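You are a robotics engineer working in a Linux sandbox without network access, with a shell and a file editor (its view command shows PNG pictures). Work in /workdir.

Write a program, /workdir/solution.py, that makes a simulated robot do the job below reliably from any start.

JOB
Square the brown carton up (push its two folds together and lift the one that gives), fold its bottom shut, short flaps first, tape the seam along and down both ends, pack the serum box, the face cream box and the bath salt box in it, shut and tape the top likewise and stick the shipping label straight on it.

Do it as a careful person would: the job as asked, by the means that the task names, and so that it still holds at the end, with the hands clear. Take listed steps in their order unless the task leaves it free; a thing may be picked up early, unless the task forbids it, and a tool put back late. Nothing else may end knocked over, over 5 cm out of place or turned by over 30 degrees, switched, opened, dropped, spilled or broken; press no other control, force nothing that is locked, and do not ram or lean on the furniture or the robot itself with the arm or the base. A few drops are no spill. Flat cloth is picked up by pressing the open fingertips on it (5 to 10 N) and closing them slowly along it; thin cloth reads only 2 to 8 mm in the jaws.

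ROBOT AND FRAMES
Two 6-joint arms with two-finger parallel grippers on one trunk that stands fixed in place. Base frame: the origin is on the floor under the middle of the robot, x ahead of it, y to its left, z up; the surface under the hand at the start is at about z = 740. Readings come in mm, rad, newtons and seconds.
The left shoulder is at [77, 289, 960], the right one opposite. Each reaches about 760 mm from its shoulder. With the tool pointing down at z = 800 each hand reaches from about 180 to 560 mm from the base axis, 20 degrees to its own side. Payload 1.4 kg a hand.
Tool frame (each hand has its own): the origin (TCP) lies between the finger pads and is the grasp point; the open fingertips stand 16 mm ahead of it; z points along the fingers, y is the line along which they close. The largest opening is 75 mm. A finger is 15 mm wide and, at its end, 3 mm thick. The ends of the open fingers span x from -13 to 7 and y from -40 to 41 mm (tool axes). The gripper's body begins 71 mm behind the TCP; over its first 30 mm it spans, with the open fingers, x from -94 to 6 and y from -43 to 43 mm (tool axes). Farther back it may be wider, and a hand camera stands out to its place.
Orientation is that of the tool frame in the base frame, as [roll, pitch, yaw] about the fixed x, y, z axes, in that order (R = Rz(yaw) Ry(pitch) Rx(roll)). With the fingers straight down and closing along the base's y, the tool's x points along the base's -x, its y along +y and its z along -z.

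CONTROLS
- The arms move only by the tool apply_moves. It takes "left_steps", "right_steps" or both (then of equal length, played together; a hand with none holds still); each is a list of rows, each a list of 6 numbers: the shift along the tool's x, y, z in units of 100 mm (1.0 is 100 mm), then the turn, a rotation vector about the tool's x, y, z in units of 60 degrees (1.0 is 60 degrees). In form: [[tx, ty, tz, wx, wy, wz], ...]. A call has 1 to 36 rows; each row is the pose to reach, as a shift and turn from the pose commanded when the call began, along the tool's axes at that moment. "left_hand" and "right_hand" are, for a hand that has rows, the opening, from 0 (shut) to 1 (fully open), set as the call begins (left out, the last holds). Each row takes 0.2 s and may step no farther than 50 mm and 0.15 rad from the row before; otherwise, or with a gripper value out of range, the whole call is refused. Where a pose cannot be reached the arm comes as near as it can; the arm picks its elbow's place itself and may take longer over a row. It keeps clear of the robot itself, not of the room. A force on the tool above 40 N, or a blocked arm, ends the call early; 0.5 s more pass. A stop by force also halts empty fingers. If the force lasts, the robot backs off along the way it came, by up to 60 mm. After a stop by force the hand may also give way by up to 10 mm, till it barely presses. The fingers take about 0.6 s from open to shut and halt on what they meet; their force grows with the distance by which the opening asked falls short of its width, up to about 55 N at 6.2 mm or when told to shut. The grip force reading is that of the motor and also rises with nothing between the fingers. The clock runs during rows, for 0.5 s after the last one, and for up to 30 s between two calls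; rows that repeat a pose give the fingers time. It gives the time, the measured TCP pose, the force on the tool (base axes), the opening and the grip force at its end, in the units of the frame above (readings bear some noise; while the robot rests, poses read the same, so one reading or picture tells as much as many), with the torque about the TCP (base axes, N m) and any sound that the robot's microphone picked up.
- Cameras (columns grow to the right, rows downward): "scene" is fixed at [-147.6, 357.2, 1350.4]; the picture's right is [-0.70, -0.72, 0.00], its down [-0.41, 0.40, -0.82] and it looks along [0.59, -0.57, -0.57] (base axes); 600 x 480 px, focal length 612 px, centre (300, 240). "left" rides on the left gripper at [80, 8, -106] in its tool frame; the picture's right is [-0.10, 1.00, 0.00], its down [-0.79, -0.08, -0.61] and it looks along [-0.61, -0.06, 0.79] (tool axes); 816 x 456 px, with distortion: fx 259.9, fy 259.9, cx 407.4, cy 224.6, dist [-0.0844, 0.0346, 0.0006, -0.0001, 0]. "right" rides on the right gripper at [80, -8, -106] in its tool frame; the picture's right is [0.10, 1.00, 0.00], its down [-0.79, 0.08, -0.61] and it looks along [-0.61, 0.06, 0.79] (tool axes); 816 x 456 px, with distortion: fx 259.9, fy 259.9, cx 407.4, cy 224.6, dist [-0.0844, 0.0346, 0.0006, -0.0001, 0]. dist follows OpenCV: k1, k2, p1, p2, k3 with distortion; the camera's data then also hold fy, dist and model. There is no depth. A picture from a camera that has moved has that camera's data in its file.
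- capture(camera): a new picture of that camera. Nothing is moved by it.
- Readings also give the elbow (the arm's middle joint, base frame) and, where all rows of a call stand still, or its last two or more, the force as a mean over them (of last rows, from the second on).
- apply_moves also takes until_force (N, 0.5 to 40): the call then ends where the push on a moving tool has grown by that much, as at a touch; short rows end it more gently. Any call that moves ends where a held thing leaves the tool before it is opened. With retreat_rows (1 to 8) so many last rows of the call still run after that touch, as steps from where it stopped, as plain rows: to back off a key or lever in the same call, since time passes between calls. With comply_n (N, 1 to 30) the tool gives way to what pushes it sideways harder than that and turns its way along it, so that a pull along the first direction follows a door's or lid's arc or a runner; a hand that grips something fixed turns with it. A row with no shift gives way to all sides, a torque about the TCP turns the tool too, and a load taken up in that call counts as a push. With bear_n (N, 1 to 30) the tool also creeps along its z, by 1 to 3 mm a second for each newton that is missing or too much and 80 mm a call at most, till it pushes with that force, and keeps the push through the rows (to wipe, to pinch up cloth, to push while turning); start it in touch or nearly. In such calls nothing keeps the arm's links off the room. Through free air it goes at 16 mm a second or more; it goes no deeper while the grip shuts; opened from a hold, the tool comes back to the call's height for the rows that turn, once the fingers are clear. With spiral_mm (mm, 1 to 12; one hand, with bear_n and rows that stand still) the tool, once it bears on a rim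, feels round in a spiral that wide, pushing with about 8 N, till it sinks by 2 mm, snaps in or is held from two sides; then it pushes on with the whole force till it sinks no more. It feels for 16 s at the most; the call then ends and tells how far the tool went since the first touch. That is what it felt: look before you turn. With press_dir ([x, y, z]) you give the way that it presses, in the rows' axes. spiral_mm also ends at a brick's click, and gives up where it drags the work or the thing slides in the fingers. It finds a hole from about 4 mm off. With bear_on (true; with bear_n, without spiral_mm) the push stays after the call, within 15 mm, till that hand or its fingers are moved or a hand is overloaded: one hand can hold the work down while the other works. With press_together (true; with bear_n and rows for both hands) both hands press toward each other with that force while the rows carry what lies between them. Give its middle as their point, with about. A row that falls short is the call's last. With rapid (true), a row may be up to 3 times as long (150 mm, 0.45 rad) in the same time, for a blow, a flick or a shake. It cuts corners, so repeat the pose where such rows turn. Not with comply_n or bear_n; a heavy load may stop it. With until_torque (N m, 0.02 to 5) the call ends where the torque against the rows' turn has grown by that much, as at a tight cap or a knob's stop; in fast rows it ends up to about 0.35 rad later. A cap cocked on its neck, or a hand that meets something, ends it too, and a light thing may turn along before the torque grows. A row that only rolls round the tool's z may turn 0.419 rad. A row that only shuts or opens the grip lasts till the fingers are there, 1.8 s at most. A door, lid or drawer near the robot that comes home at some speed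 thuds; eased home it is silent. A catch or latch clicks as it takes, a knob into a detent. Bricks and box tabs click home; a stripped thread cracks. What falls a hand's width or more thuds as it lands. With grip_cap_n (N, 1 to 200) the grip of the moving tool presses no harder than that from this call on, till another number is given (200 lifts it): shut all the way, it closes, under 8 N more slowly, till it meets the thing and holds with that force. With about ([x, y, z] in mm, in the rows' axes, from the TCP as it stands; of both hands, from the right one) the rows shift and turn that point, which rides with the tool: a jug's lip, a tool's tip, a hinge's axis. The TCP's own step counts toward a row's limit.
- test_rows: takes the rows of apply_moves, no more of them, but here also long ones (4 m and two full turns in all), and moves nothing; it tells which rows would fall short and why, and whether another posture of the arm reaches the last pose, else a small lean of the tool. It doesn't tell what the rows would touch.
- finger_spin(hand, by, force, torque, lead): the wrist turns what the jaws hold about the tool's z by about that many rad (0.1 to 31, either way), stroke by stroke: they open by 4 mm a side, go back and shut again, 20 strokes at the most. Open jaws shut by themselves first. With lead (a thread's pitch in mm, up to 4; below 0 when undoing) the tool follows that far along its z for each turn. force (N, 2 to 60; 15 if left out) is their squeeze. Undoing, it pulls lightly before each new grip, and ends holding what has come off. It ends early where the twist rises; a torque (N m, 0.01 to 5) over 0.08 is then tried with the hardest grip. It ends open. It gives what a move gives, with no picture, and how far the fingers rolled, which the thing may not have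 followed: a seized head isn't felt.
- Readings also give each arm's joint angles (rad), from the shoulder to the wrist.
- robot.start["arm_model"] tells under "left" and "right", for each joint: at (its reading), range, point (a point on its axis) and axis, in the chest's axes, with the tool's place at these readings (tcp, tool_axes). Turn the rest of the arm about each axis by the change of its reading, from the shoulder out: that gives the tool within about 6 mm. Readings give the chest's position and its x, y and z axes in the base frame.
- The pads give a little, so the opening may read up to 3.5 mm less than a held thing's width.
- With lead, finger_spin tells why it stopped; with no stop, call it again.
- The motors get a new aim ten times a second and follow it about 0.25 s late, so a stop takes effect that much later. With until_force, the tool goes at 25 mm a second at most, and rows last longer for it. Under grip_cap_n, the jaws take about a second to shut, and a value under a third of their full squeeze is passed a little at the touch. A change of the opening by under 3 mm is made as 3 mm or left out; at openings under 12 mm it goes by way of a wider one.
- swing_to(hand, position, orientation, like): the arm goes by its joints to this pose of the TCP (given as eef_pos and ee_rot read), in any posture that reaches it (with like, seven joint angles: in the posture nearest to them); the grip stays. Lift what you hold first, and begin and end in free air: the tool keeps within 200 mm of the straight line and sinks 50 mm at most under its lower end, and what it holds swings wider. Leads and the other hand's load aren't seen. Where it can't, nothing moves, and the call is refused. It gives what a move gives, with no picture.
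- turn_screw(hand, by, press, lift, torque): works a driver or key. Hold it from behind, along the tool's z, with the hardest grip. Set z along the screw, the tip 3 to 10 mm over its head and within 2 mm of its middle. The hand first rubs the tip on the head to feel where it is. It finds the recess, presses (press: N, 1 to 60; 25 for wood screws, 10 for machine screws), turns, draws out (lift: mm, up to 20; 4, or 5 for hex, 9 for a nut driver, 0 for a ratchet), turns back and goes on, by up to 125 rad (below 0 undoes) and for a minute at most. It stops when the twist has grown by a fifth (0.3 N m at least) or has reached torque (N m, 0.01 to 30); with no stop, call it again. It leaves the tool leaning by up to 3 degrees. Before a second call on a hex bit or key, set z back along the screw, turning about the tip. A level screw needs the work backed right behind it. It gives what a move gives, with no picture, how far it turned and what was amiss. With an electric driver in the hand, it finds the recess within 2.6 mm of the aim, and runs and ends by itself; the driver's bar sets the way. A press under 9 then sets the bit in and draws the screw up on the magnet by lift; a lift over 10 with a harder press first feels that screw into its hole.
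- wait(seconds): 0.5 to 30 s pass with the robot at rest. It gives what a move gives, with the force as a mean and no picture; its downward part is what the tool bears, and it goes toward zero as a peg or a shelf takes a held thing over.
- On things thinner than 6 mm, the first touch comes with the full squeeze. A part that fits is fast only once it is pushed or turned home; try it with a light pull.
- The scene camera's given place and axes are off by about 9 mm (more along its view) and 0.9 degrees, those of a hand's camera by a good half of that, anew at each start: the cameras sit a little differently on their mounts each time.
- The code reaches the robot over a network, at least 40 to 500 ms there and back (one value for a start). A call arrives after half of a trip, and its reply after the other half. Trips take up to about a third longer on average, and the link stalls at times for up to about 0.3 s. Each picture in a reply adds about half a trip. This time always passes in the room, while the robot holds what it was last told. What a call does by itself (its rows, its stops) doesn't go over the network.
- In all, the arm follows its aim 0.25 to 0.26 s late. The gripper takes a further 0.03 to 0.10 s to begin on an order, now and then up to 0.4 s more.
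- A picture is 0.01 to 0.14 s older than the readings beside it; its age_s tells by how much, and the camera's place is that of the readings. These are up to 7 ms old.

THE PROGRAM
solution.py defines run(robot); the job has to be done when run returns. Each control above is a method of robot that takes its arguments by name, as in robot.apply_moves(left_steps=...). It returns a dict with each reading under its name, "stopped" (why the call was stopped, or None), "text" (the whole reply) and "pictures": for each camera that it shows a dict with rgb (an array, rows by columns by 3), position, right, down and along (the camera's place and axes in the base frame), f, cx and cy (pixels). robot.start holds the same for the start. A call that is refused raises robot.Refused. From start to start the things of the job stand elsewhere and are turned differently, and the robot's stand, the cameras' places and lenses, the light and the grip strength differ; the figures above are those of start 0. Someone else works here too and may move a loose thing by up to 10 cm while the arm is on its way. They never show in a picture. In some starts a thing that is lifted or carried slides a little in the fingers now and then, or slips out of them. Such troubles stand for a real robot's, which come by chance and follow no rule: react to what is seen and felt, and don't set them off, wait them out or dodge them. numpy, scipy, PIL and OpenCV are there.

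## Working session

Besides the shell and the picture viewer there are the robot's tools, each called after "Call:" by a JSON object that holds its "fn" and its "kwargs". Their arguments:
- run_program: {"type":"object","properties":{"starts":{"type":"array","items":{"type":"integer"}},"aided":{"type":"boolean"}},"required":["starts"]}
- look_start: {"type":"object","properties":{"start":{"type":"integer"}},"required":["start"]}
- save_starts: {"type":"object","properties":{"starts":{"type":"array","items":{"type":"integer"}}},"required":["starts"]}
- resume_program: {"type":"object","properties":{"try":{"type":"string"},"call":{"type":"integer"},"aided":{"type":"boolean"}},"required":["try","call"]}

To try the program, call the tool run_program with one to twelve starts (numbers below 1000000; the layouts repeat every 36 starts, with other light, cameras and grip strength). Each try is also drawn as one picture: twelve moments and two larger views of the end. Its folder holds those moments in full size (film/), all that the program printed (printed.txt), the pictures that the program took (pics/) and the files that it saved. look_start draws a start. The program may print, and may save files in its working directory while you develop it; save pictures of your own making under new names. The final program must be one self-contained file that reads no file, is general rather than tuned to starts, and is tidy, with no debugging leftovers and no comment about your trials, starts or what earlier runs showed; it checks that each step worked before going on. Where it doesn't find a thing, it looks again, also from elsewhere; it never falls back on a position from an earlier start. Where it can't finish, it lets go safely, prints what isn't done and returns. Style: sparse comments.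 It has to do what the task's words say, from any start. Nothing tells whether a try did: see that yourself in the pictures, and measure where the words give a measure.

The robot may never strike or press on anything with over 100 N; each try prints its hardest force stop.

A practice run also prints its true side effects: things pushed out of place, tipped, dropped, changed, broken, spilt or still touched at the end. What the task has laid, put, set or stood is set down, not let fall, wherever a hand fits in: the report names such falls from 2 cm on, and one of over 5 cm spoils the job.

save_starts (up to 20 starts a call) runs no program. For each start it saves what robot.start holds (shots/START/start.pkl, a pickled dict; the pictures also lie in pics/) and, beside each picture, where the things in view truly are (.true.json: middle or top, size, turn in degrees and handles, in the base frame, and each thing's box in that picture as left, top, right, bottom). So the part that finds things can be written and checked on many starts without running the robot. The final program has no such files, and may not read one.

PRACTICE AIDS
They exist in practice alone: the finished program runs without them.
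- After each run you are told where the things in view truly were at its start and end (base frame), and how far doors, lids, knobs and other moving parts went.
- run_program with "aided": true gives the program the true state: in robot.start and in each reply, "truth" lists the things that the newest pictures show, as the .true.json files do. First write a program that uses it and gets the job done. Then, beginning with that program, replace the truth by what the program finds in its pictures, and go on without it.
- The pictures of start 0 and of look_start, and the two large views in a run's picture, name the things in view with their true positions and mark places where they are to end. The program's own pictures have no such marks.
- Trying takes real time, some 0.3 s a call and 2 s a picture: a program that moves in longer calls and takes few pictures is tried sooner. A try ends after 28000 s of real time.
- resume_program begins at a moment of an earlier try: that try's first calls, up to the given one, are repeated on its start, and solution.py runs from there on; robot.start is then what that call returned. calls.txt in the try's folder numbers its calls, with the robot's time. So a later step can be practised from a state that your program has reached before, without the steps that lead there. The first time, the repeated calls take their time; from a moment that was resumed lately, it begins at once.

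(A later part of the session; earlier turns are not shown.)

Call:
{"fn": "run_program", "kwargs": {"starts": [10,12,15,18,19,20,21,24,25,26,28,29], "aided": true}}

```text
start 10: the program ran to its end; ended at 952 s after 372 calls; force stops 0; side effects: none; picture: runs/094_start10/film.png
truly, at the start (base frame, mm): brown carton middle [453.0, -197.0, 742.0], turned -98.0 degrees; serum box middle [345.0, 73.0, 759.0], turned -90.0 degrees; brown carton inside top [408.0, -191.0, 818.0], turned -98.0 degrees; face cream box middle [453.0, 184.0, 760.0], turned -115.0 degrees; bath salt box middle [443.0, 27.0, 756.0], turned -52.0 degrees; shipping label middle [611.0, 118.0, 815.0], turned -79.0 degrees; brown carton left bottom flap middle [374.0, -150.0, 748.0], turned to 0.0 degrees (shut 90.0, open 0.0); brown carton front bottom flap middle [365.0, -184.0, 742.0], turned to 0.0 degrees (shut 90.0, open 0.0); brown carton left wall middle [458.0, -163.0, 748.0], turned to 2.0 degrees (shut 90.0, open 0.0); brown carton back bottom flap middle [343.0, -333.0, 751.0], turned to 0.0 degrees (shut 90.0, open 0.0); brown carton back wall middle [431.0, -346.0, 751.0], turned to 178.0 degrees (shut 90.0, open 0.0); brown carton left top flap middle [542.0, -175.0, 748.0], turned to 0.0 degrees (shut 90.0, open 0.0); brown carton front top flap middle [540.0, -210.0, 742.0], turned to 0.0 degrees (shut 90.0, open 0.0); brown carton back top flap middle [519.0, -359.0, 751.0], turned to 0.0 degrees (shut 90.0, open 0.0); red tape gun middle [482.0, -570.0, 769.0], turned 8.0 degrees
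truly, at the end (base frame, mm): brown carton middle [539.0, -184.0, 792.0], turned -47.0 degrees; shipping label middle [515.0, -211.0, 845.0], turned -137.0 degrees; brown carton back top flap middle [459.0, -267.0, 843.0], turned to 90.3 degrees (shut 90.0, open 0.0); brown carton back wall middle [431.0, -293.0, 792.0], turned to 92.6 degrees (shut 90.0, open 0.0); brown carton left top flap middle [436.0, -183.0, 839.0], turned to 90.0 degrees (shut 90.0, open 0.0); brown carton right top flap middle [534.0, -293.0, 839.0], turned to 90.4 degrees (shut 90.0, open 0.0); brown carton front top flap middle [511.0, -210.0, 843.0], turned to 90.3 degrees (shut 90.0, open 0.0); brown carton left wall middle [409.0, -157.0, 792.0], turned to 87.4 degrees (shut 90.0, open 0.0); brown carton right wall middle [561.0, -320.0, 792.0], turned to 87.4 degrees (shut 90.0, open 0.0); red tape gun middle [474.0, -567.0, 769.0], turned 10.0 degrees; pink pyjama shorts middle [671.0, 334.0, 781.0], its own corners (two of the hem, then the upper outer ends) [[627.0, 349.0, 745.0], [635.0, 238.0, 746.0], [748.0, 234.0, 745.0], [770.0, 363.0, 747.0]], the middle of its top edge [699.0, 268.0, 745.0], 17% lying open; washing basket middle [675.0, 314.0, 780.0], turned -90.0 degrees; face oil bottle middle [650.0, 555.0, 777.0], turned -90.0 degrees
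truly, parts that move: brown carton left bottom flap turns from 90 (shut) to 0 (open) degrees: 0 at the start, 0 to 157.5 on the way, 89.7 at the end; brown carton front bottom flap turns from 90 (shut) to 0 (open) degrees: 0 at the start, -12.7 to 90.4 on the way, 90 at the end; brown carton left wall turns from 90 (shut) to 0 (open) degrees: 2 at the start, 2 to 135 on the way, 87.4 at the end; brown carton back bottom flap turns from 90 (shut) to 0 (open) degrees: 0 at the start, -14.1 to 90.5 on the way, 90 at the end; brown carton back wall turns from 90 (shut) to 0 (open) degrees: 178 at the start, 45 to 178 on the way, 92.6 at the end; brown carton left top flap turns from 90 (shut) to 0 (open) degrees: 0 at the start, -15 to 161.2 on the way, 90 at the end; brown carton front top flap turns from 90 (shut) to 0 (open) degrees: 0 at the start, -14 to 90.3 on the way, 90.3 at the end; brown carton back top flap turns from 90 (shut) to 0 (open) degrees: 0 at the start, -12.8 to 90.3 on the way, 90.3 at the end
calls 372 t 951.5 truth used | 0 | RETRY stopped in row 9 (right hand): the arm was blocked; the commande | done

start 12: the program ran to its end; ended at 906 s after 386 calls; force stops 0; side effects: none; picture: runs/094_start12/film.png
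truly, at the start (base frame, mm): brown carton middle [546.0, -181.0, 742.0], turned -116.0 degrees; serum box middle [423.0, 122.0, 759.0], turned -105.0 degrees; brown carton inside top [506.0, -161.0, 818.0], turned -116.0 degrees; face cream box middle [492.0, 244.0, 760.0], turned -87.0 degrees; bath salt box middle [557.0, 131.0, 756.0], turned 22.0 degrees; shipping label middle [677.0, 83.0, 815.0], turned -78.0 degrees; brown carton back bottom flap middle [400.0, -276.0, 751.0], turned to 0.0 degrees (shut 90.0, open 0.0); brown carton front bottom flap middle [467.0, -141.0, 742.0], turned to 0.0 degrees (shut 90.0, open 0.0); brown carton left bottom flap middle [486.0, -112.0, 748.0], turned to 0.0 degrees (shut 90.0, open 0.0); brown carton right bottom flap middle [388.0, -309.0, 744.0], turned to -0.0 degrees (shut 90.0, open 0.0); brown carton back wall middle [480.0, -315.0, 751.0], turned to 178.0 degrees (shut 90.0, open 0.0); brown carton left wall middle [562.0, -149.0, 748.0], turned to 2.0 degrees (shut 90.0, open 0.0); brown carton right wall middle [464.0, -347.0, 744.0], turned to 2.0 degrees (shut 90.0, open 0.0)
truly, at the end (base frame, mm): brown carton middle [547.0, -172.0, 792.0], turned -43.0 degrees; shipping label middle [522.0, -199.0, 845.0], turned -132.0 degrees; brown carton back top flap middle [469.0, -257.0, 843.0], turned to 90.3 degrees (shut 90.0, open 0.0); brown carton back wall middle [443.0, -285.0, 792.0], turned to 90.3 degrees (shut 90.0, open 0.0); brown carton left top flap middle [441.0, -178.0, 839.0], turned to 90.0 degrees (shut 90.0, open 0.0); brown carton right top flap middle [549.0, -278.0, 839.0], turned to 90.0 degrees (shut 90.0, open 0.0); brown carton front top flap middle [521.0, -200.0, 843.0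], turned to 90.3 degrees (shut 90.0, open 0.0); brown carton left wall middle [413.0, -152.0, 792.0], turned to 89.7 degrees (shut 90.0, open 0.0); brown carton right wall middle [577.0, -304.0, 792.0], turned to 89.7 degrees (shut 90.0, open 0.0); red tape gun middle [539.0, -558.0, 769.0], turned -19.0 degrees
truly, parts that move: brown carton back bottom flap turns from 90 (shut) to 0 (open) degrees: 0 at the start, -21 to 90.6 on the way, 90.1 at the end; brown carton front bottom flap turns from 90 (shut) to 0 (open) degrees: 0 at the start, -12.4 to 90.7 on the way, 90.1 at the end; brown carton left bottom flap turns from 90 (shut) to 0 (open) degrees: 0 at the start, 0 to 161.4 on the way, 89.8 at the end; brown carton right bottom flap turns from 90 (shut) to 0 (open) degrees: -0 at the start, -0.1 to 161.1 on the way, 89.8 at the end; brown carton back wall turns from 90 (shut) to 0 (open) degrees: 178 at the start, 45 to 178 on the way, 90.3 at the end; brown carton left wall turns from 90 (shut) to 0 (open) degrees: 2 at the start, 2 to 135 on the way, 89.7 at the end; brown carton right wall turns from 90 (shut) to 0 (open) degrees: 2 at the start, 2 to 135 on the way, 89.7 at the end; brown carton right top flap turns from 90 (shut) to 0 (open) degrees: -0 at the start, -10.8 to 162.3 on the way, 90 at the end
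calls 386 t 906.1 truth used | 0 | RETRY stopped in row 3 (right hand): the held thing left the tool; the | done

start 15: the program ran to its end; ended at 578 s after 271 calls; force stops 0; side effects: none; picture: runs/094_start15/film.png
truly, at the start (base frame, mm): brown carton middle [573.0, -269.0, 742.0], turned -117.0 degrees; serum box middle [420.0, 46.0, 759.0], turned 167.0 degrees; brown carton inside top [534.0, -249.0, 818.0], turned -117.0 degrees; face cream box middle [557.0, 139.0, 760.0], turned -95.0 degrees; bath salt box middle [538.0, -18.0, 756.0], turned -118.0 degrees; shipping label middle [670.0, -7.0, 815.0], turned -94.0 degrees; brown carton front bottom flap middle [494.0, -229.0, 742.0], turned to 0.0 degrees (shut 90.0, open 0.0); brown carton back bottom flap middle [426.0, -362.0, 751.0], turned to 0.0 degrees (shut 90.0, open 0.0); brown carton left bottom flap middle [514.0, -199.0, 748.0], turned to 0.0 degrees (shut 90.0, open 0.0); brown carton right bottom flap middle [413.0, -395.0, 744.0], turned to -0.0 degrees (shut 90.0, open 0.0); brown carton back wall middle [505.0, -403.0, 751.0], turned to 178.0 degrees (shut 90.0, open 0.0); brown carton left wall middle [589.0, -238.0, 748.0], turned to 2.0 degrees (shut 90.0, open 0.0); brown carton right wall middle [489.0, -434.0, 744.0], turned to 2.0 degrees (shut 90.0, open 0.0); brown carton left top flap middle [665.0, -277.0, 748.0], turned to 0.0 degrees (shut 90.0, open 0.0); brown carton front top flap middle [652.0, -310.0, 742.0], turned to 0.0 degrees (shut 90.0, open 0.0); brown carton back top flap middle [584.0, -443.0, 751.0], turned to 0.0 degrees (shut 90.0, open 0.0)
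truly, at the end (base frame, mm): brown carton middle [543.0, -156.0, 792.0], turned -45.0 degrees; serum box middle [420.0, 46.0, 759.0], turned 167.0 degrees; brown carton inside top [488.0, -209.0, 748.0], turned -45.0 degrees; face cream box middle [557.0, 139.0, 760.0], turned -95.0 degrees; bath salt box middle [467.0, 232.0, 756.0], turned 180.0 degrees; shipping label middle [670.0, -7.0, 815.0], turned -94.0 degrees; brown carton back top flap middle [430.0, -271.0, 880.0], turned to -11.9 degrees (shut 90.0, open 0.0); brown carton back wall middle [436.0, -266.0, 792.0], turned to 91.5 degrees (shut 90.0, open 0.0); brown carton left top flap middle [405.0, -125.0, 876.0], turned to -12.6 degrees (shut 90.0, open 0.0); brown carton right top flap middle [572.0, -295.0, 877.0], turned to -9.8 degrees (shut 90.0, open 0.0); brown carton back bottom flap middle [463.0, -239.0, 742.0], turned to 90.4 degrees (shut 90.0, open 0.0); brown carton left wall middle [411.0, -131.0, 792.0], turned to 88.5 degrees (shut 90.0, open 0.0); brown carton right wall middle [568.0, -290.0, 792.0], turned to 88.5 degrees (shut 90.0, open 0.0); brown carton left bottom flap middle [438.0, -158.0, 747.0], turned to 91.8 degrees (shut 90.0, open 0.0); brown carton front top flap middle [548.0, -150.0, 880.0], turned to -11.9 degrees (shut 90.0, open 0.0); brown carton right bottom flap middle [540.0, -264.0, 747.0], turned to 92.7 degrees (shut 90.0, open 0.0)
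truly, parts that move: brown carton front bottom flap turns from 90 (shut) to 0 (open) degrees: 0 at the start, -11.8 to 90.5 on the way, 90.4 at the end; brown carton back bottom flap turns from 90 (shut) to 0 (open) degrees: 0 at the start, -31.4 to 90.5 on the way, 90.4 at the end; brown carton left bottom flap turns from 90 (shut) to 0 (open) degrees: 0 at the start, 0 to 161 on the way, 91.8 at the end; brown carton right bottom flap turns from 90 (shut) to 0 (open) degrees: -0 at the start, -0 to 162.5 on the way, 92.7 at the end; brown carton back wall turns from 90 (shut) to 0 (open) degrees: 178 at the start, 45 to 178 on the way, 91.5 at the end; brown carton left wall turns from 90 (shut) to 0 (open) degrees: 2 at the start, 2 to 135 on the way, 88.5 at the end; brown carton right wall turns from 90 (shut) to 0 (open) degrees: 2 at the start, 2 to 135 on the way, 88.5 at the end; brown carton left top flap turns from 90 (shut) to 0 (open) degrees: 0 at the start, -13 to 1.1 on the way, -12.6 at the end
calls 271 t 577.6 truth used | 0 | MOVED the bath salt box has moved | RETRY the bath salt box is not in the hand | packing the boxes failed: the hand cannot get there | not done: packing the boxes, folding its top shut, taping its top, sti

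start 18: the program ran to its end; ended at 863 s after 378 calls; force stops 0; side effects: face cream box was let fall 2 cm into its place; picture: runs/094_start18/film.png
truly, at the start (base frame, mm): brown carton middle [492.0, -74.0, 742.0], turned -69.0 degrees; serum box middle [344.0, 216.0, 759.0], turned -114.0 degrees; brown carton inside top [451.0, -90.0, 818.0], turned -69.0 degrees; face cream box middle [461.0, 242.0, 760.0], turned -82.0 degrees; bath salt box middle [464.0, 124.0, 756.0], turned 49.0 degrees; shipping label middle [641.0, 137.0, 815.0], turned -73.0 degrees; brown carton left bottom flap middle [400.0, -72.0, 748.0], turned to 0.0 degrees (shut 90.0, open 0.0); brown carton front bottom flap middle [409.0, -106.0, 742.0], turned to 0.0 degrees (shut 90.0, open 0.0); brown carton left wall middle [479.0, -41.0, 748.0], turned to 2.0 degrees (shut 90.0, open 0.0); brown carton back bottom flap middle [463.0, -246.0, 751.0], turned to 0.0 degrees (shut 90.0, open 0.0); brown carton left top flap middle [559.0, -11.0, 748.0], turned to 0.0 degrees (shut 90.0, open 0.0); brown carton front top flap middle [575.0, -42.0, 742.0], turned to 0.0 degrees (shut 90.0, open 0.0); brown carton back wall middle [546.0, -214.0, 751.0], turned to 178.0 degrees (shut 90.0, open 0.0); brown carton back top flap middle [629.0, -182.0, 751.0], turned to 0.0 degrees (shut 90.0, open 0.0); label feeder middle [666.0, 144.0, 777.0], turned -73.0 degrees
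truly, at the end (base frame, mm): brown carton middle [538.0, -188.0, 792.0], turned -46.0 degrees; shipping label middle [514.0, -221.0, 845.0], turned -138.0 degrees; brown carton back top flap middle [458.0, -271.0, 843.0], turned to 90.3 degrees (shut 90.0, open 0.0); brown carton back wall middle [430.0, -298.0, 792.0], turned to 92.0 degrees (shut 90.0, open 0.0); brown carton left top flap middle [434.0, -189.0, 839.0], turned to 90.0 degrees (shut 90.0, open 0.0); brown carton right top flap middle [534.0, -297.0, 839.0], turned to 90.0 degrees (shut 90.0, open 0.0); brown carton front top flap middle [511.0, -214.0, 843.0], turned to 90.3 degrees (shut 90.0, open 0.0); brown carton left wall middle [407.0, -162.0, 792.0], turned to 88.0 degrees (shut 90.0, open 0.0); red tape gun middle [492.0, -490.0, 769.0], turned 12.0 degrees; brown carton right wall middle [561.0, -324.0, 792.0], turned to 88.0 degrees (shut 90.0, open 0.0); brown carton front bottom flap middle [511.0, -214.0, 742.0], turned to 90.0 degrees (shut 90.0, open 0.0)
truly, parts that move: brown carton left bottom flap turns from 90 (shut) to 0 (open) degrees: 0 at the start, 0 to 161.7 on the way, 89.7 at the end; brown carton front bottom flap turns from 90 (shut) to 0 (open) degrees: 0 at the start, -12.5 to 90.3 on the way, 90 at the end; brown carton left wall turns from 90 (shut) to 0 (open) degrees: 2 at the start, 2 to 135 on the way, 88 at the end; brown carton back bottom flap turns from 90 (shut) to 0 (open) degrees: 0 at the start, -20.6 to 90.3 on the way, 90 at the end; brown carton left top flap turns from 90 (shut) to 0 (open) degrees: 0 at the start, -14.8 to 160.5 on the way, 90 at the end; brown carton front top flap turns from 90 (shut) to 0 (open) degrees: 0 at the start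, -14.9 to 90.3 on the way, 90.3 at the end; brown carton back wall turns from 90 (shut) to 0 (open) degrees: 178 at the start, 45 to 178 on the way, 92 at the end; brown carton back top flap turns from 90 (shut) to 0 (open) degrees: 0 at the start, -15.3 to 90.3 on the way, 90.3 at the end
calls 378 t 863.2 truth used | 0 | done

start 19: the program ran to its end; ended at 940 s after 372 calls; force stops 0; side effects: none; picture: runs/094_start19/film.png
truly, at the start (base frame, mm): brown carton middle [385.0, -148.0, 742.0], turned -75.0 degrees; serum box middle [257.0, 189.0, 759.0], turned 96.0 degrees; brown carton inside top [342.0, -159.0, 818.0], turned -75.0 degrees; face cream box middle [382.0, 232.0, 760.0], turned -85.0 degrees; bath salt box middle [360.0, 64.0, 756.0], turned 33.0 degrees; shipping label middle [539.0, 130.0, 815.0], turned -88.0 degrees; brown carton left bottom flap middle [294.0, -136.0, 748.0], turned to 0.0 degrees (shut 90.0, open 0.0); brown carton front bottom flap middle [299.0, -171.0, 742.0], turned to 0.0 degrees (shut 90.0, open 0.0); brown carton left wall middle [375.0, -114.0, 748.0], turned to 2.0 degrees (shut 90.0, open 0.0); brown carton left top flap middle [457.0, -91.0, 748.0], turned to 0.0 degrees (shut 90.0, open 0.0); brown carton back bottom flap middle [339.0, -316.0, 751.0], turned to 0.0 degrees (shut 90.0, open 0.0); brown carton front top flap middle [470.0, -124.0, 742.0], turned to 0.0 degrees (shut 90.0, open 0.0); brown carton back wall middle [424.0, -292.0, 751.0], turned to 178.0 degrees (shut 90.0, open 0.0); brown carton right bottom flap middle [352.0, -348.0, 744.0], turned to -0.0 degrees (shut 90.0, open 0.0); brown carton back top flap middle [510.0, -269.0, 751.0], turned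 to 0.0 degrees (shut 90.0, open 0.0); red tape gun middle [435.0, -466.0, 769.0], turned 4.0 degrees
truly, at the end (base frame, mm): brown carton middle [527.0, -191.0, 792.0], turned -47.0 degrees; shipping label middle [499.0, -216.0, 845.0], turned -138.0 degrees; brown carton back top flap middle [447.0, -274.0, 843.0], turned to 90.3 degrees (shut 90.0, open 0.0); brown carton back wall middle [419.0, -300.0, 792.0], turned to 92.3 degrees (shut 90.0, open 0.0); brown carton left top flap middle [424.0, -191.0, 839.0], turned to 90.2 degrees (shut 90.0, open 0.0); brown carton right top flap middle [522.0, -301.0, 837.0], turned to 93.1 degrees (shut 90.0, open 0.0); red tape gun middle [423.0, -468.0, 769.0], turned 3.0 degrees; brown carton front top flap middle [499.0, -217.0, 843.0], turned to 90.3 degrees (shut 90.0, open 0.0); brown carton left wall middle [397.0, -164.0, 792.0], turned to 87.7 degrees (shut 90.0, open 0.0); brown carton right wall middle [549.0, -328.0, 792.0], turned to 87.7 degrees (shut 90.0, open 0.0); pink pyjama shorts middle [621.0, 384.0, 781.0], its own corners (two of the hem, then the upper outer ends) [[577.0, 399.0, 745.0], [585.0, 288.0, 746.0], [698.0, 284.0, 745.0], [720.0, 413.0, 747.0]], the middle of its top edge [649.0, 318.0, 745.0], 17% lying open; washing basket middle [625.0, 364.0, 780.0], turned -90.0 degrees; label feeder middle [565.0, 131.0, 777.0], turned -88.0 degrees; face oil bottle middle [600.0, 605.0, 777.0], turned -90.0 degrees
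truly, parts that move: brown carton left bottom flap turns from 90 (shut) to 0 (open) degrees: 0 at the start, 0 to 165.3 on the way, 89.7 at the end; brown carton front bottom flap turns from 90 (shut) to 0 (open) degrees: 0 at the start, -13.5 to 90.5 on the way, 90 at the end; brown carton left wall turns from 90 (shut) to 0 (open) degrees: 2 at the start, 2 to 135 on the way, 87.7 at the end; brown carton left top flap turns from 90 (shut) to 0 (open) degrees: 0 at the start, -13.1 to 160.1 on the way, 90.2 at the end; brown carton back bottom flap turns from 90 (shut) to 0 (open) degrees: 0 at the start, -29.8 to 90.5 on the way, 90 at the end; brown carton front top flap turns from 90 (shut) to 0 (open) degrees: 0 at the start, -17.4 to 90.4 on the way, 90.3 at the end; brown carton back wall turns from 90 (shut) to 0 (open) degrees: 178 at the start, 45 to 178 on the way, 92.3 at the end; brown carton right bottom flap turns from 90 (shut) to 0 (open) degrees: -0 at the start, -0 to 162.5 on the way, 89.7 at the end
calls 372 t 939.5 truth used | 0 | MOVED the carton has moved | done

start 20: the program ran to its end; ended at 847 s after 380 calls; force stops 0; side effects: none; picture: runs/094_start20/film.png
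truly, at the start (base frame, mm): brown carton middle [462.0, -226.0, 742.0], turned -109.0 degrees; serum box middle [363.0, 21.0, 759.0], turned 68.0 degrees; brown carton inside top [420.0, -211.0, 818.0], turned -109.0 degrees; face cream box middle [456.0, 87.0, 760.0], turned -86.0 degrees; bath salt box middle [475.0, -19.0, 756.0], turned -138.0 degrees; shipping label middle [623.0, -16.0, 815.0], turned -88.0 degrees; brown carton back bottom flap middle [330.0, -339.0, 751.0], turned to 0.0 degrees (shut 90.0, open 0.0); brown carton front bottom flap middle [378.0, -197.0, 742.0], turned to 0.0 degrees (shut 90.0, open 0.0); brown carton left bottom flap middle [393.0, -165.0, 748.0], turned to 0.0 degrees (shut 90.0, open 0.0); brown carton right bottom flap middle [322.0, -374.0, 744.0], turned to -0.0 degrees (shut 90.0, open 0.0); brown carton back wall middle [414.0, -368.0, 751.0], turned to 178.0 degrees (shut 90.0, open 0.0); brown carton left wall middle [473.0, -192.0, 748.0], turned to 2.0 degrees (shut 90.0, open 0.0); brown carton right wall middle [403.0, -401.0, 744.0], turned to 2.0 degrees (shut 90.0, open 0.0); brown carton back top flap middle [498.0, -396.0, 751.0], turned to 0.0 degrees (shut 90.0, open 0.0); brown carton front top flap middle [546.0, -254.0, 742.0], turned to 0.0 degrees (shut 90.0, open 0.0); brown carton left top flap middle [554.0, -219.0, 748.0], turned to 0.0 degrees (shut 90.0, open 0.0)
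truly, at the end (base frame, mm): brown carton middle [539.0, -167.0, 792.0], turned -44.0 degrees; shipping label middle [513.0, -197.0, 845.0], turned -133.0 degrees; brown carton back top flap middle [462.0, -254.0, 843.0], turned to 90.4 degrees (shut 90.0, open 0.0); brown carton back wall middle [436.0, -281.0, 792.0], turned to 92.2 degrees (shut 90.0, open 0.0); brown carton left top flap middle [435.0, -172.0, 836.0], turned to 94.7 degrees (shut 90.0, open 0.0); brown carton right top flap middle [539.0, -276.0, 836.0], turned to 94.1 degrees (shut 90.0, open 0.0); brown carton front top flap middle [512.0, -194.0, 843.0], turned to 90.4 degrees (shut 90.0, open 0.0); brown carton left wall middle [407.0, -147.0, 792.0], turned to 87.8 degrees (shut 90.0, open 0.0); brown carton right wall middle [568.0, -302.0, 792.0], turned to 87.8 degrees (shut 90.0, open 0.0); red tape gun middle [524.0, -633.0, 769.0], turned -4.0 degrees
truly, parts that move: brown carton back bottom flap turns from 90 (shut) to 0 (open) degrees: 0 at the start, -29.2 to 90.3 on the way, 90 at the end; brown carton front bottom flap turns from 90 (shut) to 0 (open) degrees: 0 at the start, -12.1 to 90.3 on the way, 90 at the end; brown carton left bottom flap turns from 90 (shut) to 0 (open) degrees: 0 at the start, 0 to 161.6 on the way, 89.7 at the end; brown carton right bottom flap turns from 90 (shut) to 0 (open) degrees: -0 at the start, -0 to 163.5 on the way, 89.7 at the end; brown carton back wall turns from 90 (shut) to 0 (open) degrees: 178 at the start, 45 to 178 on the way, 92.2 at the end; brown carton left wall turns from 90 (shut) to 0 (open) degrees: 2 at the start, 2 to 135 on the way, 87.8 at the end; brown carton right wall turns from 90 (shut) to 0 (open) degrees: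 2 at the start, 2 to 135 on the way, 87.8 at the end; brown carton back top flap turns from 90 (shut) to 0 (open) degrees: 0 at the start, -12.2 to 90.4 on the way, 90.4 at the end
calls 380 t 847.3 truth used | 0 | done

start 21: the program ran to its end; ended at 884 s after 397 calls; force stops 0; side effects: none; picture: runs/094_start21/film.png
truly, at the start (base frame, mm): brown carton middle [528.0, -193.0, 742.0], turned -85.0 degrees; serum box middle [367.0, 139.0, 759.0], turned -28.0 degrees; brown carton inside top [484.0, -196.0, 818.0], turned -85.0 degrees; face cream box middle [512.0, 186.0, 760.0], turned -84.0 degrees; bath salt box middle [497.0, 49.0, 756.0], turned -63.0 degrees; shipping label middle [633.0, 83.0, 815.0], turned -77.0 degrees; brown carton left bottom flap middle [441.0, -165.0, 748.0], turned to 0.0 degrees (shut 90.0, open 0.0); brown carton front bottom flap middle [439.0, -200.0, 742.0], turned to 0.0 degrees (shut 90.0, open 0.0); brown carton left wall middle [525.0, -158.0, 748.0], turned to 2.0 degrees (shut 90.0, open 0.0); brown carton back bottom flap middle [452.0, -349.0, 751.0], turned to 0.0 degrees (shut 90.0, open 0.0); brown carton right bottom flap middle [458.0, -384.0, 744.0], turned to -0.0 degrees (shut 90.0, open 0.0); brown carton back wall middle [540.0, -342.0, 751.0], turned to 178.0 degrees (shut 90.0, open 0.0); brown carton left top flap middle [610.0, -151.0, 748.0], turned to 0.0 degrees (shut 90.0, open 0.0); brown carton front top flap middle [617.0, -186.0, 742.0], turned to 0.0 degrees (shut 90.0, open 0.0); brown carton right wall middle [543.0, -377.0, 744.0], turned to 2.0 degrees (shut 90.0, open 0.0); brown carton back top flap middle [629.0, -335.0, 751.0], turned to 0.0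 degrees (shut 90.0, open 0.0)
truly, at the end (base frame, mm): brown carton middle [558.0, -192.0, 792.0], turned -48.0 degrees; shipping label middle [533.0, -220.0, 845.0], turned -139.0 degrees; brown carton back top flap middle [475.0, -272.0, 843.0], turned to 90.3 degrees (shut 90.0, open 0.0); brown carton back wall middle [447.0, -298.0, 792.0], turned to 91.6 degrees (shut 90.0, open 0.0); brown carton left top flap middle [454.0, -189.0, 839.0], turned to 90.6 degrees (shut 90.0, open 0.0); brown carton right top flap middle [551.0, -300.0, 839.0], turned to 90.7 degrees (shut 90.0, open 0.0); brown carton front top flap middle [530.0, -217.0, 843.0], turned to 90.3 degrees (shut 90.0, open 0.0); brown carton left wall middle [427.0, -162.0, 792.0], turned to 88.4 degrees (shut 90.0, open 0.0); brown carton right wall middle [577.0, -328.0, 792.0], turned to 88.4 degrees (shut 90.0, open 0.0); red tape gun middle [473.0, -594.0, 769.0], turned -11.0 degrees; brown carton front bottom flap middle [530.0, -217.0, 742.0], turned to 90.0 degrees (shut 90.0, open 0.0)
truly, parts that move: brown carton left bottom flap turns from 90 (shut) to 0 (open) degrees: 0 at the start, 0 to 161.8 on the way, 89.7 at the end; brown carton front bottom flap turns from 90 (shut) to 0 (open) degrees: 0 at the start, -11.9 to 90.5 on the way, 90 at the end; brown carton left wall turns from 90 (shut) to 0 (open) degrees: 2 at the start, 2 to 135 on the way, 88.4 at the end; brown carton back bottom flap turns from 90 (shut) to 0 (open) degrees: 0 at the start, -21.3 to 90.5 on the way, 90 at the end; brown carton right bottom flap turns from 90 (shut) to 0 (open) degrees: -0 at the start, -0 to 159.8 on the way, 89.7 at the end; brown carton back wall turns from 90 (shut) to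 0 (open) degrees: 178 at the start, 45 to 178 on the way, 91.6 at the end; brown carton left top flap turns from 90 (shut) to 0 (open) degrees: 0 at the start, -14.7 to 161.9 on the way, 90.6 at the end; brown carton front top flap turns from 90 (shut) to 0 (open) degrees: 0 at the start, -19.4 to 90.4 on the way, 90.3 at the end
calls 397 t 884.1 truth used | 0 | RETRY stopped in row 3 (right hand): the held thing left the tool; the | done

start 24: the program ran to its end; ended at 809 s after 353 calls; force stops 0; side effects: none; picture: runs/094_start24/film.png
truly, at the start (base frame, mm): brown carton middle [385.0, -160.0, 742.0], turned -90.0 degrees; serum box middle [263.0, 178.0, 759.0], turned -81.0 degrees; brown carton inside top [340.0, -160.0, 818.0], turned -90.0 degrees; face cream box middle [370.0, 185.0, 760.0], turned -90.0 degrees; bath salt box middle [361.0, 86.0, 756.0], turned -147.0 degrees; shipping label middle [499.0, 110.0, 815.0], turned -90.0 degrees; brown carton left bottom flap middle [300.0, -125.0, 748.0], turned to 0.0 degrees (shut 90.0, open 0.0); brown carton front bottom flap middle [296.0, -160.0, 742.0], turned to 0.0 degrees (shut 90.0, open 0.0); brown carton left wall middle [385.0, -125.0, 748.0], turned to 2.0 degrees (shut 90.0, open 0.0); brown carton left top flap middle [470.0, -125.0, 748.0], turned to 0.0 degrees (shut 90.0, open 0.0); brown carton back bottom flap middle [296.0, -310.0, 751.0], turned to 0.0 degrees (shut 90.0, open 0.0); brown carton front top flap middle [474.0, -160.0, 742.0], turned to 0.0 degrees (shut 90.0, open 0.0); brown carton back wall middle [385.0, -310.0, 751.0], turned to 178.0 degrees (shut 90.0, open 0.0); label feeder middle [525.0, 110.0, 777.0], turned -90.0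 degrees; brown carton right bottom flap middle [300.0, -345.0, 744.0], turned to -0.0 degrees (shut 90.0, open 0.0); brown carton right wall middle [385.0, -345.0, 744.0], turned to 2.0 degrees (shut 90.0, open 0.0)
truly, at the end (base frame, mm): brown carton middle [526.0, -212.0, 792.0], turned -51.0 degrees; shipping label middle [497.0, -243.0, 845.0], turned -143.0 degrees; brown carton back top flap middle [440.0, -289.0, 843.0], turned to 90.3 degrees (shut 90.0, open 0.0); brown carton back wall middle [410.0, -313.0, 792.0], turned to 91.9 degrees (shut 90.0, open 0.0); brown carton left top flap middle [422.0, -205.0, 839.0], turned to 90.0 degrees (shut 90.0, open 0.0); brown carton right top flap middle [514.0, -320.0, 839.0], turned to 90.0 degrees (shut 90.0, open 0.0); brown carton front top flap middle [497.0, -236.0, 843.0], turned to 90.3 degrees (shut 90.0, open 0.0); brown carton left wall middle [397.0, -176.0, 792.0], turned to 88.1 degrees (shut 90.0, open 0.0); red tape gun middle [388.0, -572.0, 769.0], turned -2.0 degrees; brown carton right wall middle [539.0, -349.0, 792.0], turned to 88.1 degrees (shut 90.0, open 0.0); pink pyjama shorts middle [621.0, 334.0, 781.0], its own corners (two of the hem, then the upper outer ends) [[577.0, 349.0, 745.0], [585.0, 238.0, 746.0], [698.0, 234.0, 745.0], [720.0, 363.0, 747.0]], the middle of its top edge [649.0, 268.0, 745.0], 17% lying open; washing basket middle [625.0, 314.0, 780.0], turned -90.0 degrees; label feeder middle [524.0, 111.0, 777.0], turned -91.0 degrees; face oil bottle middle [600.0, 555.0, 777.0], turned -90.0 degrees
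truly, parts that move: brown carton left bottom flap turns from 90 (shut) to 0 (open) degrees: 0 at the start, 0 to 157 on the way, 89.7 at the end; brown carton front bottom flap turns from 90 (shut) to 0 (open) degrees: 0 at the start, -12.6 to 90.3 on the way, 90 at the end; brown carton left wall turns from 90 (shut) to 0 (open) degrees: 2 at the start, 2 to 135 on the way, 88.1 at the end; brown carton left top flap turns from 90 (shut) to 0 (open) degrees: 0 at the start, -14.5 to 162.8 on the way, 90 at the end; brown carton back bottom flap turns from 90 (shut) to 0 (open) degrees: 0 at the start, -23.4 to 90.3 on the way, 90 at the end; brown carton front top flap turns from 90 (shut) to 0 (open) degrees: 0 at the start, -22.6 to 90.3 on the way, 90.3 at the end; brown carton back wall turns from 90 (shut) to 0 (open) degrees: 178 at the start, 45 to 178 on the way, 91.9 at the end; brown carton right bottom flap turns from 90 (shut) to 0 (open) degrees: -0 at the start, -0 to 162 on the way, 89.7 at the end
calls 353 t 808.4 truth used | 0 | done

start 25: the program ran to its end; ended at 854 s after 392 calls; force stops 0; side effects: none; picture: runs/094_start25/film.png
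truly, at the start (base frame, mm): brown carton middle [414.0, -263.0, 742.0], turned -73.0 degrees; serum box middle [268.0, 76.0, 759.0], turned -173.0 degrees; brown carton inside top [371.0, -276.0, 818.0], turned -73.0 degrees; face cream box middle [393.0, 80.0, 760.0], turned -90.0 degrees; bath salt box middle [369.0, -71.0, 756.0], turned -120.0 degrees; shipping label middle [535.0, -25.0, 815.0], turned -77.0 degrees; brown carton front bottom flap middle [329.0, -289.0, 742.0], turned to 0.0 degrees (shut 90.0, open 0.0); brown carton left bottom flap middle [322.0, -254.0, 748.0], turned to 0.0 degrees (shut 90.0, open 0.0); brown carton back bottom flap middle [373.0, -432.0, 751.0], turned to 0.0 degrees (shut 90.0, open 0.0); brown carton left wall middle [404.0, -230.0, 748.0], turned to 2.0 degrees (shut 90.0, open 0.0); brown carton back wall middle [458.0, -407.0, 751.0], turned to 178.0 degrees (shut 90.0, open 0.0); brown carton left top flap middle [485.0, -205.0, 748.0], turned to 0.0 degrees (shut 90.0, open 0.0); brown carton front top flap middle [499.0, -237.0, 742.0], turned to 0.0 degrees (shut 90.0, open 0.0); brown carton back top flap middle [542.0, -381.0, 751.0], turned to 0.0 degrees (shut 90.0, open 0.0); face oil bottle middle [600.0, 455.0, 777.0], turned -90.0 degrees; wrapped face soap middle [595.0, 540.0, 759.0], turned -90.0 degrees
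truly, at the end (base frame, mm): brown carton middle [535.0, -217.0, 792.0], turned -51.0 degrees; shipping label middle [506.0, -245.0, 845.0], turned -141.0 degrees; brown carton back top flap middle [447.0, -291.0, 843.0], turned to 90.6 degrees (shut 90.0, open 0.0); brown carton back wall middle [417.0, -316.0, 792.0], turned to 90.9 degrees (shut 90.0, open 0.0); brown carton left top flap middle [430.0, -209.0, 835.0], turned to 96.3 degrees (shut 90.0, open 0.0); brown carton right top flap middle [522.0, -324.0, 835.0], turned to 96.2 degrees (shut 90.0, open 0.0); brown carton front top flap middle [505.0, -241.0, 843.0], turned to 90.6 degrees (shut 90.0, open 0.0); brown carton left wall middle [405.0, -180.0, 792.0], turned to 89.1 degrees (shut 90.0, open 0.0); red tape gun middle [424.0, -624.0, 769.0], turned 13.0 degrees; face oil bottle middle [600.0, 455.0, 777.0], turned -90.0 degrees; pink pyjama shorts middle [621.0, 234.0, 781.0], its own corners (two of the hem, then the upper outer ends) [[577.0, 249.0, 745.0], [585.0, 138.0, 746.0], [698.0, 134.0, 745.0], [720.0, 263.0, 747.0]], the middle of its top edge [649.0, 168.0, 745.0], 17% lying open; wrapped face soap middle [595.0, 540.0, 759.0], turned -90.0 degrees; washing basket middle [625.0, 214.0, 780.0], turned -90.0 degrees; balm stick middle [600.0, 620.0, 767.0], turned -90.0 degrees
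truly, parts that move: brown carton front bottom flap turns from 90 (shut) to 0 (open) degrees: 0 at the start, -11.9 to 90.3 on the way, 90 at the end; brown carton left bottom flap turns from 90 (shut) to 0 (open) degrees: 0 at the start, 0 to 161.2 on the way, 89.7 at the end; brown carton back bottom flap turns from 90 (shut) to 0 (open) degrees: 0 at the start, -31.6 to 90.3 on the way, 90 at the end; brown carton left wall turns from 90 (shut) to 0 (open) degrees: 2 at the start, 2 to 135 on the way, 89.1 at the end; brown carton back wall turns from 90 (shut) to 0 (open) degrees: 178 at the start, 45 to 178 on the way, 90.9 at the end; brown carton left top flap turns from 90 (shut) to 0 (open) degrees: 0 at the start, -13.6 to 162.5 on the way, 96.3 at the end; brown carton front top flap turns from 90 (shut) to 0 (open) degrees: 0 at the start, -16.7 to 90.7 on the way, 90.6 at the end; brown carton back top flap turns from 90 (shut) to 0 (open) degrees: 0 at the start, -14.2 to 90.7 on the way, 90.6 at the end
calls 392 t 854.4 truth used | 0 | RETRY the face cream box is not in the hand | done

start 26: the program ran to its end; ended at 943 s after 427 calls; force stops 0; side effects: none; picture: runs/094_start26/film.png
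truly, at the start (base frame, mm): brown carton middle [494.0, -244.0, 742.0], turned -115.0 degrees; serum box middle [356.0, 18.0, 759.0], turned -82.0 degrees; brown carton inside top [454.0, -225.0, 818.0], turned -115.0 degrees; face cream box middle [460.0, 133.0, 760.0], turned -89.0 degrees; bath salt box middle [448.0, -8.0, 756.0], turned -114.0 degrees; shipping label middle [639.0, -12.0, 815.0], turned -82.0 degrees; brown carton back bottom flap middle [350.0, -342.0, 751.0], turned to 0.0 degrees (shut 90.0, open 0.0); brown carton front bottom flap middle [414.0, -207.0, 742.0], turned to 0.0 degrees (shut 90.0, open 0.0); brown carton left bottom flap middle [432.0, -176.0, 748.0], turned to 0.0 degrees (shut 90.0, open 0.0); brown carton back wall middle [431.0, -380.0, 751.0], turned to 178.0 degrees (shut 90.0, open 0.0); brown carton left wall middle [509.0, -213.0, 748.0], turned to 2.0 degrees (shut 90.0, open 0.0); brown carton back top flap middle [511.0, -418.0, 751.0], turned to 0.0 degrees (shut 90.0, open 0.0); brown carton front top flap middle [575.0, -282.0, 742.0], turned to 0.0 degrees (shut 90.0, open 0.0); brown carton left top flap middle [586.0, -249.0, 748.0], turned to 0.0 degrees (shut 90.0, open 0.0)
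truly, at the end (base frame, mm): brown carton middle [544.0, -161.0, 792.0], turned -44.0 degrees; shipping label middle [516.0, -195.0, 845.0], turned -134.0 degrees; brown carton back top flap middle [466.0, -246.0, 843.0], turned to 90.5 degrees (shut 90.0, open 0.0); brown carton back wall middle [439.0, -274.0, 792.0], turned to 91.8 degrees (shut 90.0, open 0.0); brown carton left top flap middle [439.0, -165.0, 836.0], turned to 94.6 degrees (shut 90.0, open 0.0); brown carton right top flap middle [544.0, -270.0, 835.0], turned to 96.5 degrees (shut 90.0, open 0.0); brown carton front top flap middle [517.0, -188.0, 843.0], turned to 90.4 degrees (shut 90.0, open 0.0); brown carton left wall middle [411.0, -139.0, 792.0], turned to 88.2 degrees (shut 90.0, open 0.0); brown carton right wall middle [571.0, -295.0, 792.0], turned to 88.2 degrees (shut 90.0, open 0.0); red tape gun middle [536.0, -553.0, 769.0], turned 12.0 degrees
truly, parts that move: brown carton back bottom flap turns from 90 (shut) to 0 (open) degrees: 0 at the start, -19.6 to 90.3 on the way, 90 at the end; brown carton front bottom flap turns from 90 (shut) to 0 (open) degrees: 0 at the start, -13.7 to 90.3 on the way, 90 at the end; brown carton left bottom flap turns from 90 (shut) to 0 (open) degrees: 0 at the start, 0 to 162.2 on the way, 89.7 at the end; brown carton back wall turns from 90 (shut) to 0 (open) degrees: 178 at the start, 45 to 178 on the way, 91.8 at the end; brown carton left wall turns from 90 (shut) to 0 (open) degrees: 2 at the start, 2 to 135 on the way, 88.2 at the end; brown carton back top flap turns from 90 (shut) to 0 (open) degrees: 0 at the start, -14.1 to 90.6 on the way, 90.5 at the end; brown carton front top flap turns from 90 (shut) to 0 (open) degrees: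 0 at the start, -12 to 90.5 on the way, 90.4 at the end; brown carton left top flap turns from 90 (shut) to 0 (open) degrees: 0 at the start, -15.5 to 161.1 on the way, 94.6 at the end
calls 427 t 942.9 truth used | 0 | RETRY stopped in row 2 (right hand): the held thing left the tool; the | RETRY stopped in row 2 (right hand): the held thing left the tool; the | done

start 28: the program ran to its end; ended at 845 s after 356 calls; force stops 0; side effects: none; picture: runs/094_start28/film.png
truly, at the start (base frame, mm): brown carton middle [388.0, -72.0, 742.0], turned -105.0 degrees; serum box middle [269.0, 183.0, 759.0], turned 70.0 degrees; brown carton inside top [345.0, -60.0, 818.0], turned -105.0 degrees; face cream box middle [407.0, 244.0, 760.0], turned -90.0 degrees; bath salt box middle [397.0, 119.0, 756.0], turned -161.0 degrees; shipping label middle [523.0, 165.0, 815.0], turned -94.0 degrees; brown carton front bottom flap middle [302.0, -49.0, 742.0], turned to 0.0 degrees (shut 90.0, open 0.0); brown carton left bottom flap middle [315.0, -16.0, 748.0], turned to 0.0 degrees (shut 90.0, open 0.0); brown carton back bottom flap middle [264.0, -194.0, 751.0], turned to 0.0 degrees (shut 90.0, open 0.0); brown carton left wall middle [397.0, -38.0, 748.0], turned to 2.0 degrees (shut 90.0, open 0.0); brown carton right bottom flap middle [259.0, -229.0, 744.0], turned to -0.0 degrees (shut 90.0, open 0.0); brown carton back wall middle [350.0, -217.0, 751.0], turned to 178.0 degrees (shut 90.0, open 0.0); brown carton right wall middle [341.0, -251.0, 744.0], turned to 2.0 degrees (shut 90.0, open 0.0); brown carton left top flap middle [479.0, -60.0, 748.0], turned to 0.0 degrees (shut 90.0, open 0.0); brown carton front top flap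 middle [474.0, -95.0, 742.0], turned to 0.0 degrees (shut 90.0, open 0.0); label feeder middle [548.0, 163.0, 777.0], turned -94.0 degrees
truly, at the end (base frame, mm): brown carton middle [533.0, -209.0, 792.0], turned -51.0 degrees; shipping label middle [506.0, -236.0, 845.0], turned -142.0 degrees; brown carton back top flap middle [446.0, -285.0, 843.0], turned to 90.3 degrees (shut 90.0, open 0.0); brown carton back wall middle [416.0, -309.0, 792.0], turned to 91.9 degrees (shut 90.0, open 0.0); brown carton left top flap middle [429.0, -201.0, 839.0], turned to 90.0 degrees (shut 90.0, open 0.0); brown carton right top flap middle [519.0, -317.0, 839.0], turned to 90.0 degrees (shut 90.0, open 0.0); red tape gun middle [416.0, -506.0, 769.0], turned -26.0 degrees; brown carton front top flap middle [503.0, -233.0, 843.0], turned to 90.3 degrees (shut 90.0, open 0.0); brown carton left wall middle [405.0, -172.0, 792.0], turned to 88.1 degrees (shut 90.0, open 0.0); brown carton right wall middle [544.0, -347.0, 792.0], turned to 88.1 degrees (shut 90.0, open 0.0); pink pyjama shorts middle [621.0, 384.0, 781.0], its own corners (two of the hem, then the upper outer ends) [[577.0, 399.0, 745.0], [585.0, 288.0, 746.0], [698.0, 284.0, 745.0], [720.0, 413.0, 747.0]], the middle of its top edge [649.0, 318.0, 745.0], 17% lying open; label feeder middle [548.0, 163.0, 777.0], turned -94.0 degrees; washing basket middle [625.0, 364.0, 780.0], turned -90.0 degrees; face oil bottle middle [600.0, 605.0, 777.0], turned -90.0 degrees
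truly, parts that move: brown carton front bottom flap turns from 90 (shut) to 0 (open) degrees: 0 at the start, -11.7 to 90.3 on the way, 90 at the end; brown carton left bottom flap turns from 90 (shut) to 0 (open) degrees: 0 at the start, 0 to 154.9 on the way, 89.7 at the end; brown carton back bottom flap turns from 90 (shut) to 0 (open) degrees: 0 at the start, -24 to 90.3 on the way, 90 at the end; brown carton left wall turns from 90 (shut) to 0 (open) degrees: 2 at the start, 2 to 135 on the way, 88.1 at the end; brown carton right bottom flap turns from 90 (shut) to 0 (open) degrees: -0 at the start, -0 to 160.2 on the way, 89.7 at the end; brown carton back wall turns from 90 (shut) to 0 (open) degrees: 178 at the start, 45 to 178 on the way, 91.9 at the end; brown carton right wall turns from 90 (shut) to 0 (open) degrees: 2 at the start, 2 to 135 on the way, 88.1 at the end; brown carton left top flap turns from 90 (shut) to 0 (open) degrees: 0 at the start, -14.7 to 159.2 on the way, 90 at the end
calls 356 t 845.0 truth used | 0 | done

start 29: the program ran to its end; ended at 416 s after 185 calls; force stops 0; side effects: none; picture: runs/094_start29/film.png
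truly, at the start (base frame, mm): brown carton middle [424.0, -235.0, 742.0], turned -103.0 degrees; serum box middle [252.0, 80.0, 759.0], turned -102.0 degrees; brown carton inside top [381.0, -225.0, 818.0], turned -103.0 degrees; face cream box middle [345.0, 141.0, 760.0], turned -85.0 degrees; bath salt box middle [397.0, 18.0, 756.0], turned -70.0 degrees; shipping label middle [500.0, 3.0, 815.0], turned -75.0 degrees; brown carton back bottom flap middle [304.0, -361.0, 751.0], turned to 0.0 degrees (shut 90.0, open 0.0); brown carton front bottom flap middle [338.0, -215.0, 742.0], turned to 0.0 degrees (shut 90.0, open 0.0); brown carton left bottom flap middle [350.0, -181.0, 748.0], turned to 0.0 degrees (shut 90.0, open 0.0); brown carton back wall middle [390.0, -381.0, 751.0], turned to 178.0 degrees (shut 90.0, open 0.0); brown carton left wall middle [432.0, -200.0, 748.0], turned to 2.0 degrees (shut 90.0, open 0.0); brown carton back top flap middle [477.0, -401.0, 751.0], turned to 0.0 degrees (shut 90.0, open 0.0); brown carton front top flap middle [511.0, -255.0, 742.0], turned to 0.0 degrees (shut 90.0, open 0.0); brown carton left top flap middle [515.0, -220.0, 748.0], turned to 0.0 degrees (shut 90.0, open 0.0); red tape gun middle [375.0, -595.0, 769.0], turned 2.0 degrees; face oil bottle middle [600.0, 505.0, 777.0], turned -90.0 degrees
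truly, at the end (base frame, mm): brown carton middle [400.0, -291.0, 866.0], turned -43.0 degrees; serum box middle [252.0, 80.0, 759.0], turned -102.0 degrees; brown carton inside top [452.0, -234.0, 911.0], turned -43.0 degrees; face cream box middle [345.0, 141.0, 760.0], turned -85.0 degrees; bath salt box middle [397.0, 18.0, 756.0], turned -70.0 degrees; shipping label middle [498.0, 5.0, 815.0], turned -77.0 degrees; brown carton front bottom flap middle [418.0, -270.0, 943.0], turned to 46.7 degrees (shut 90.0, open 0.0); brown carton left bottom flap middle [399.0, -187.0, 914.0], turned to 88.4 degrees (shut 90.0, open 0.0); brown carton right bottom flap middle [508.0, -285.0, 914.0], turned to 88.6 degrees (shut 90.0, open 0.0); brown carton front top flap middle [400.0, -290.0, 778.0], turned to 0.9 degrees (shut 90.0, open 0.0); brown carton back bottom flap middle [487.0, -204.0, 940.0], turned to 53.2 degrees (shut 90.0, open 0.0); brown carton left wall middle [372.0, -160.0, 866.0], turned to 88.1 degrees (shut 90.0, open 0.0); brown carton right wall middle [536.0, -312.0, 866.0], turned to 88.1 degrees (shut 90.0, open 0.0); brown carton back wall middle [508.0, -181.0, 866.0], turned to 91.9 degrees (shut 90.0, open 0.0); brown carton left top flap middle [372.0, -160.0, 782.0], turned to 1.3 degrees (shut 90.0, open 0.0); brown carton back top flap middle [507.0, -182.0, 778.0], turned to 1.0 degrees (shut 90.0, open 0.0)
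truly, parts that move: brown carton back bottom flap turns from 90 (shut) to 0 (open) degrees: 0 at the start, -22.7 to 90.3 on the way, 53.2 at the end; brown carton front bottom flap turns from 90 (shut) to 0 (open) degrees: 0 at the start, -11.5 to 83.9 on the way, 46.7 at the end; brown carton left bottom flap turns from 90 (shut) to 0 (open) degrees: 0 at the start, 0 to 157.7 on the way, 88.4 at the end; brown carton back wall turns from 90 (shut) to 0 (open) degrees: 178 at the start, 45 to 178 on the way, 91.9 at the end; brown carton left wall turns from 90 (shut) to 0 (open) degrees: 2 at the start, 2 to 135 on the way, 88.1 at the end; brown carton back top flap turns from 90 (shut) to 0 (open) degrees: 0 at the start, -0.1 to 1.2 on the way, 1 at the end; brown carton front top flap turns from 90 (shut) to 0 (open) degrees: 0 at the start, 0 to 5.5 on the way, 0.9 at the end; brown carton left top flap turns from 90 (shut) to 0 (open) degrees: 0 at the start, 0 to 2 on the way, 1.3 at the end
calls 185 t 416.0 truth used | 0 | AGAIN stopped in row 23 (right hand): the held thing left the tool; th | taping its bottom failed: the gun is not to be seen | RETRY the gun is not to be seen | putting the tape gun back failed: the gun is not to be seen | not done: taping its bottom, turning it upright, packing the boxes, fo
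```

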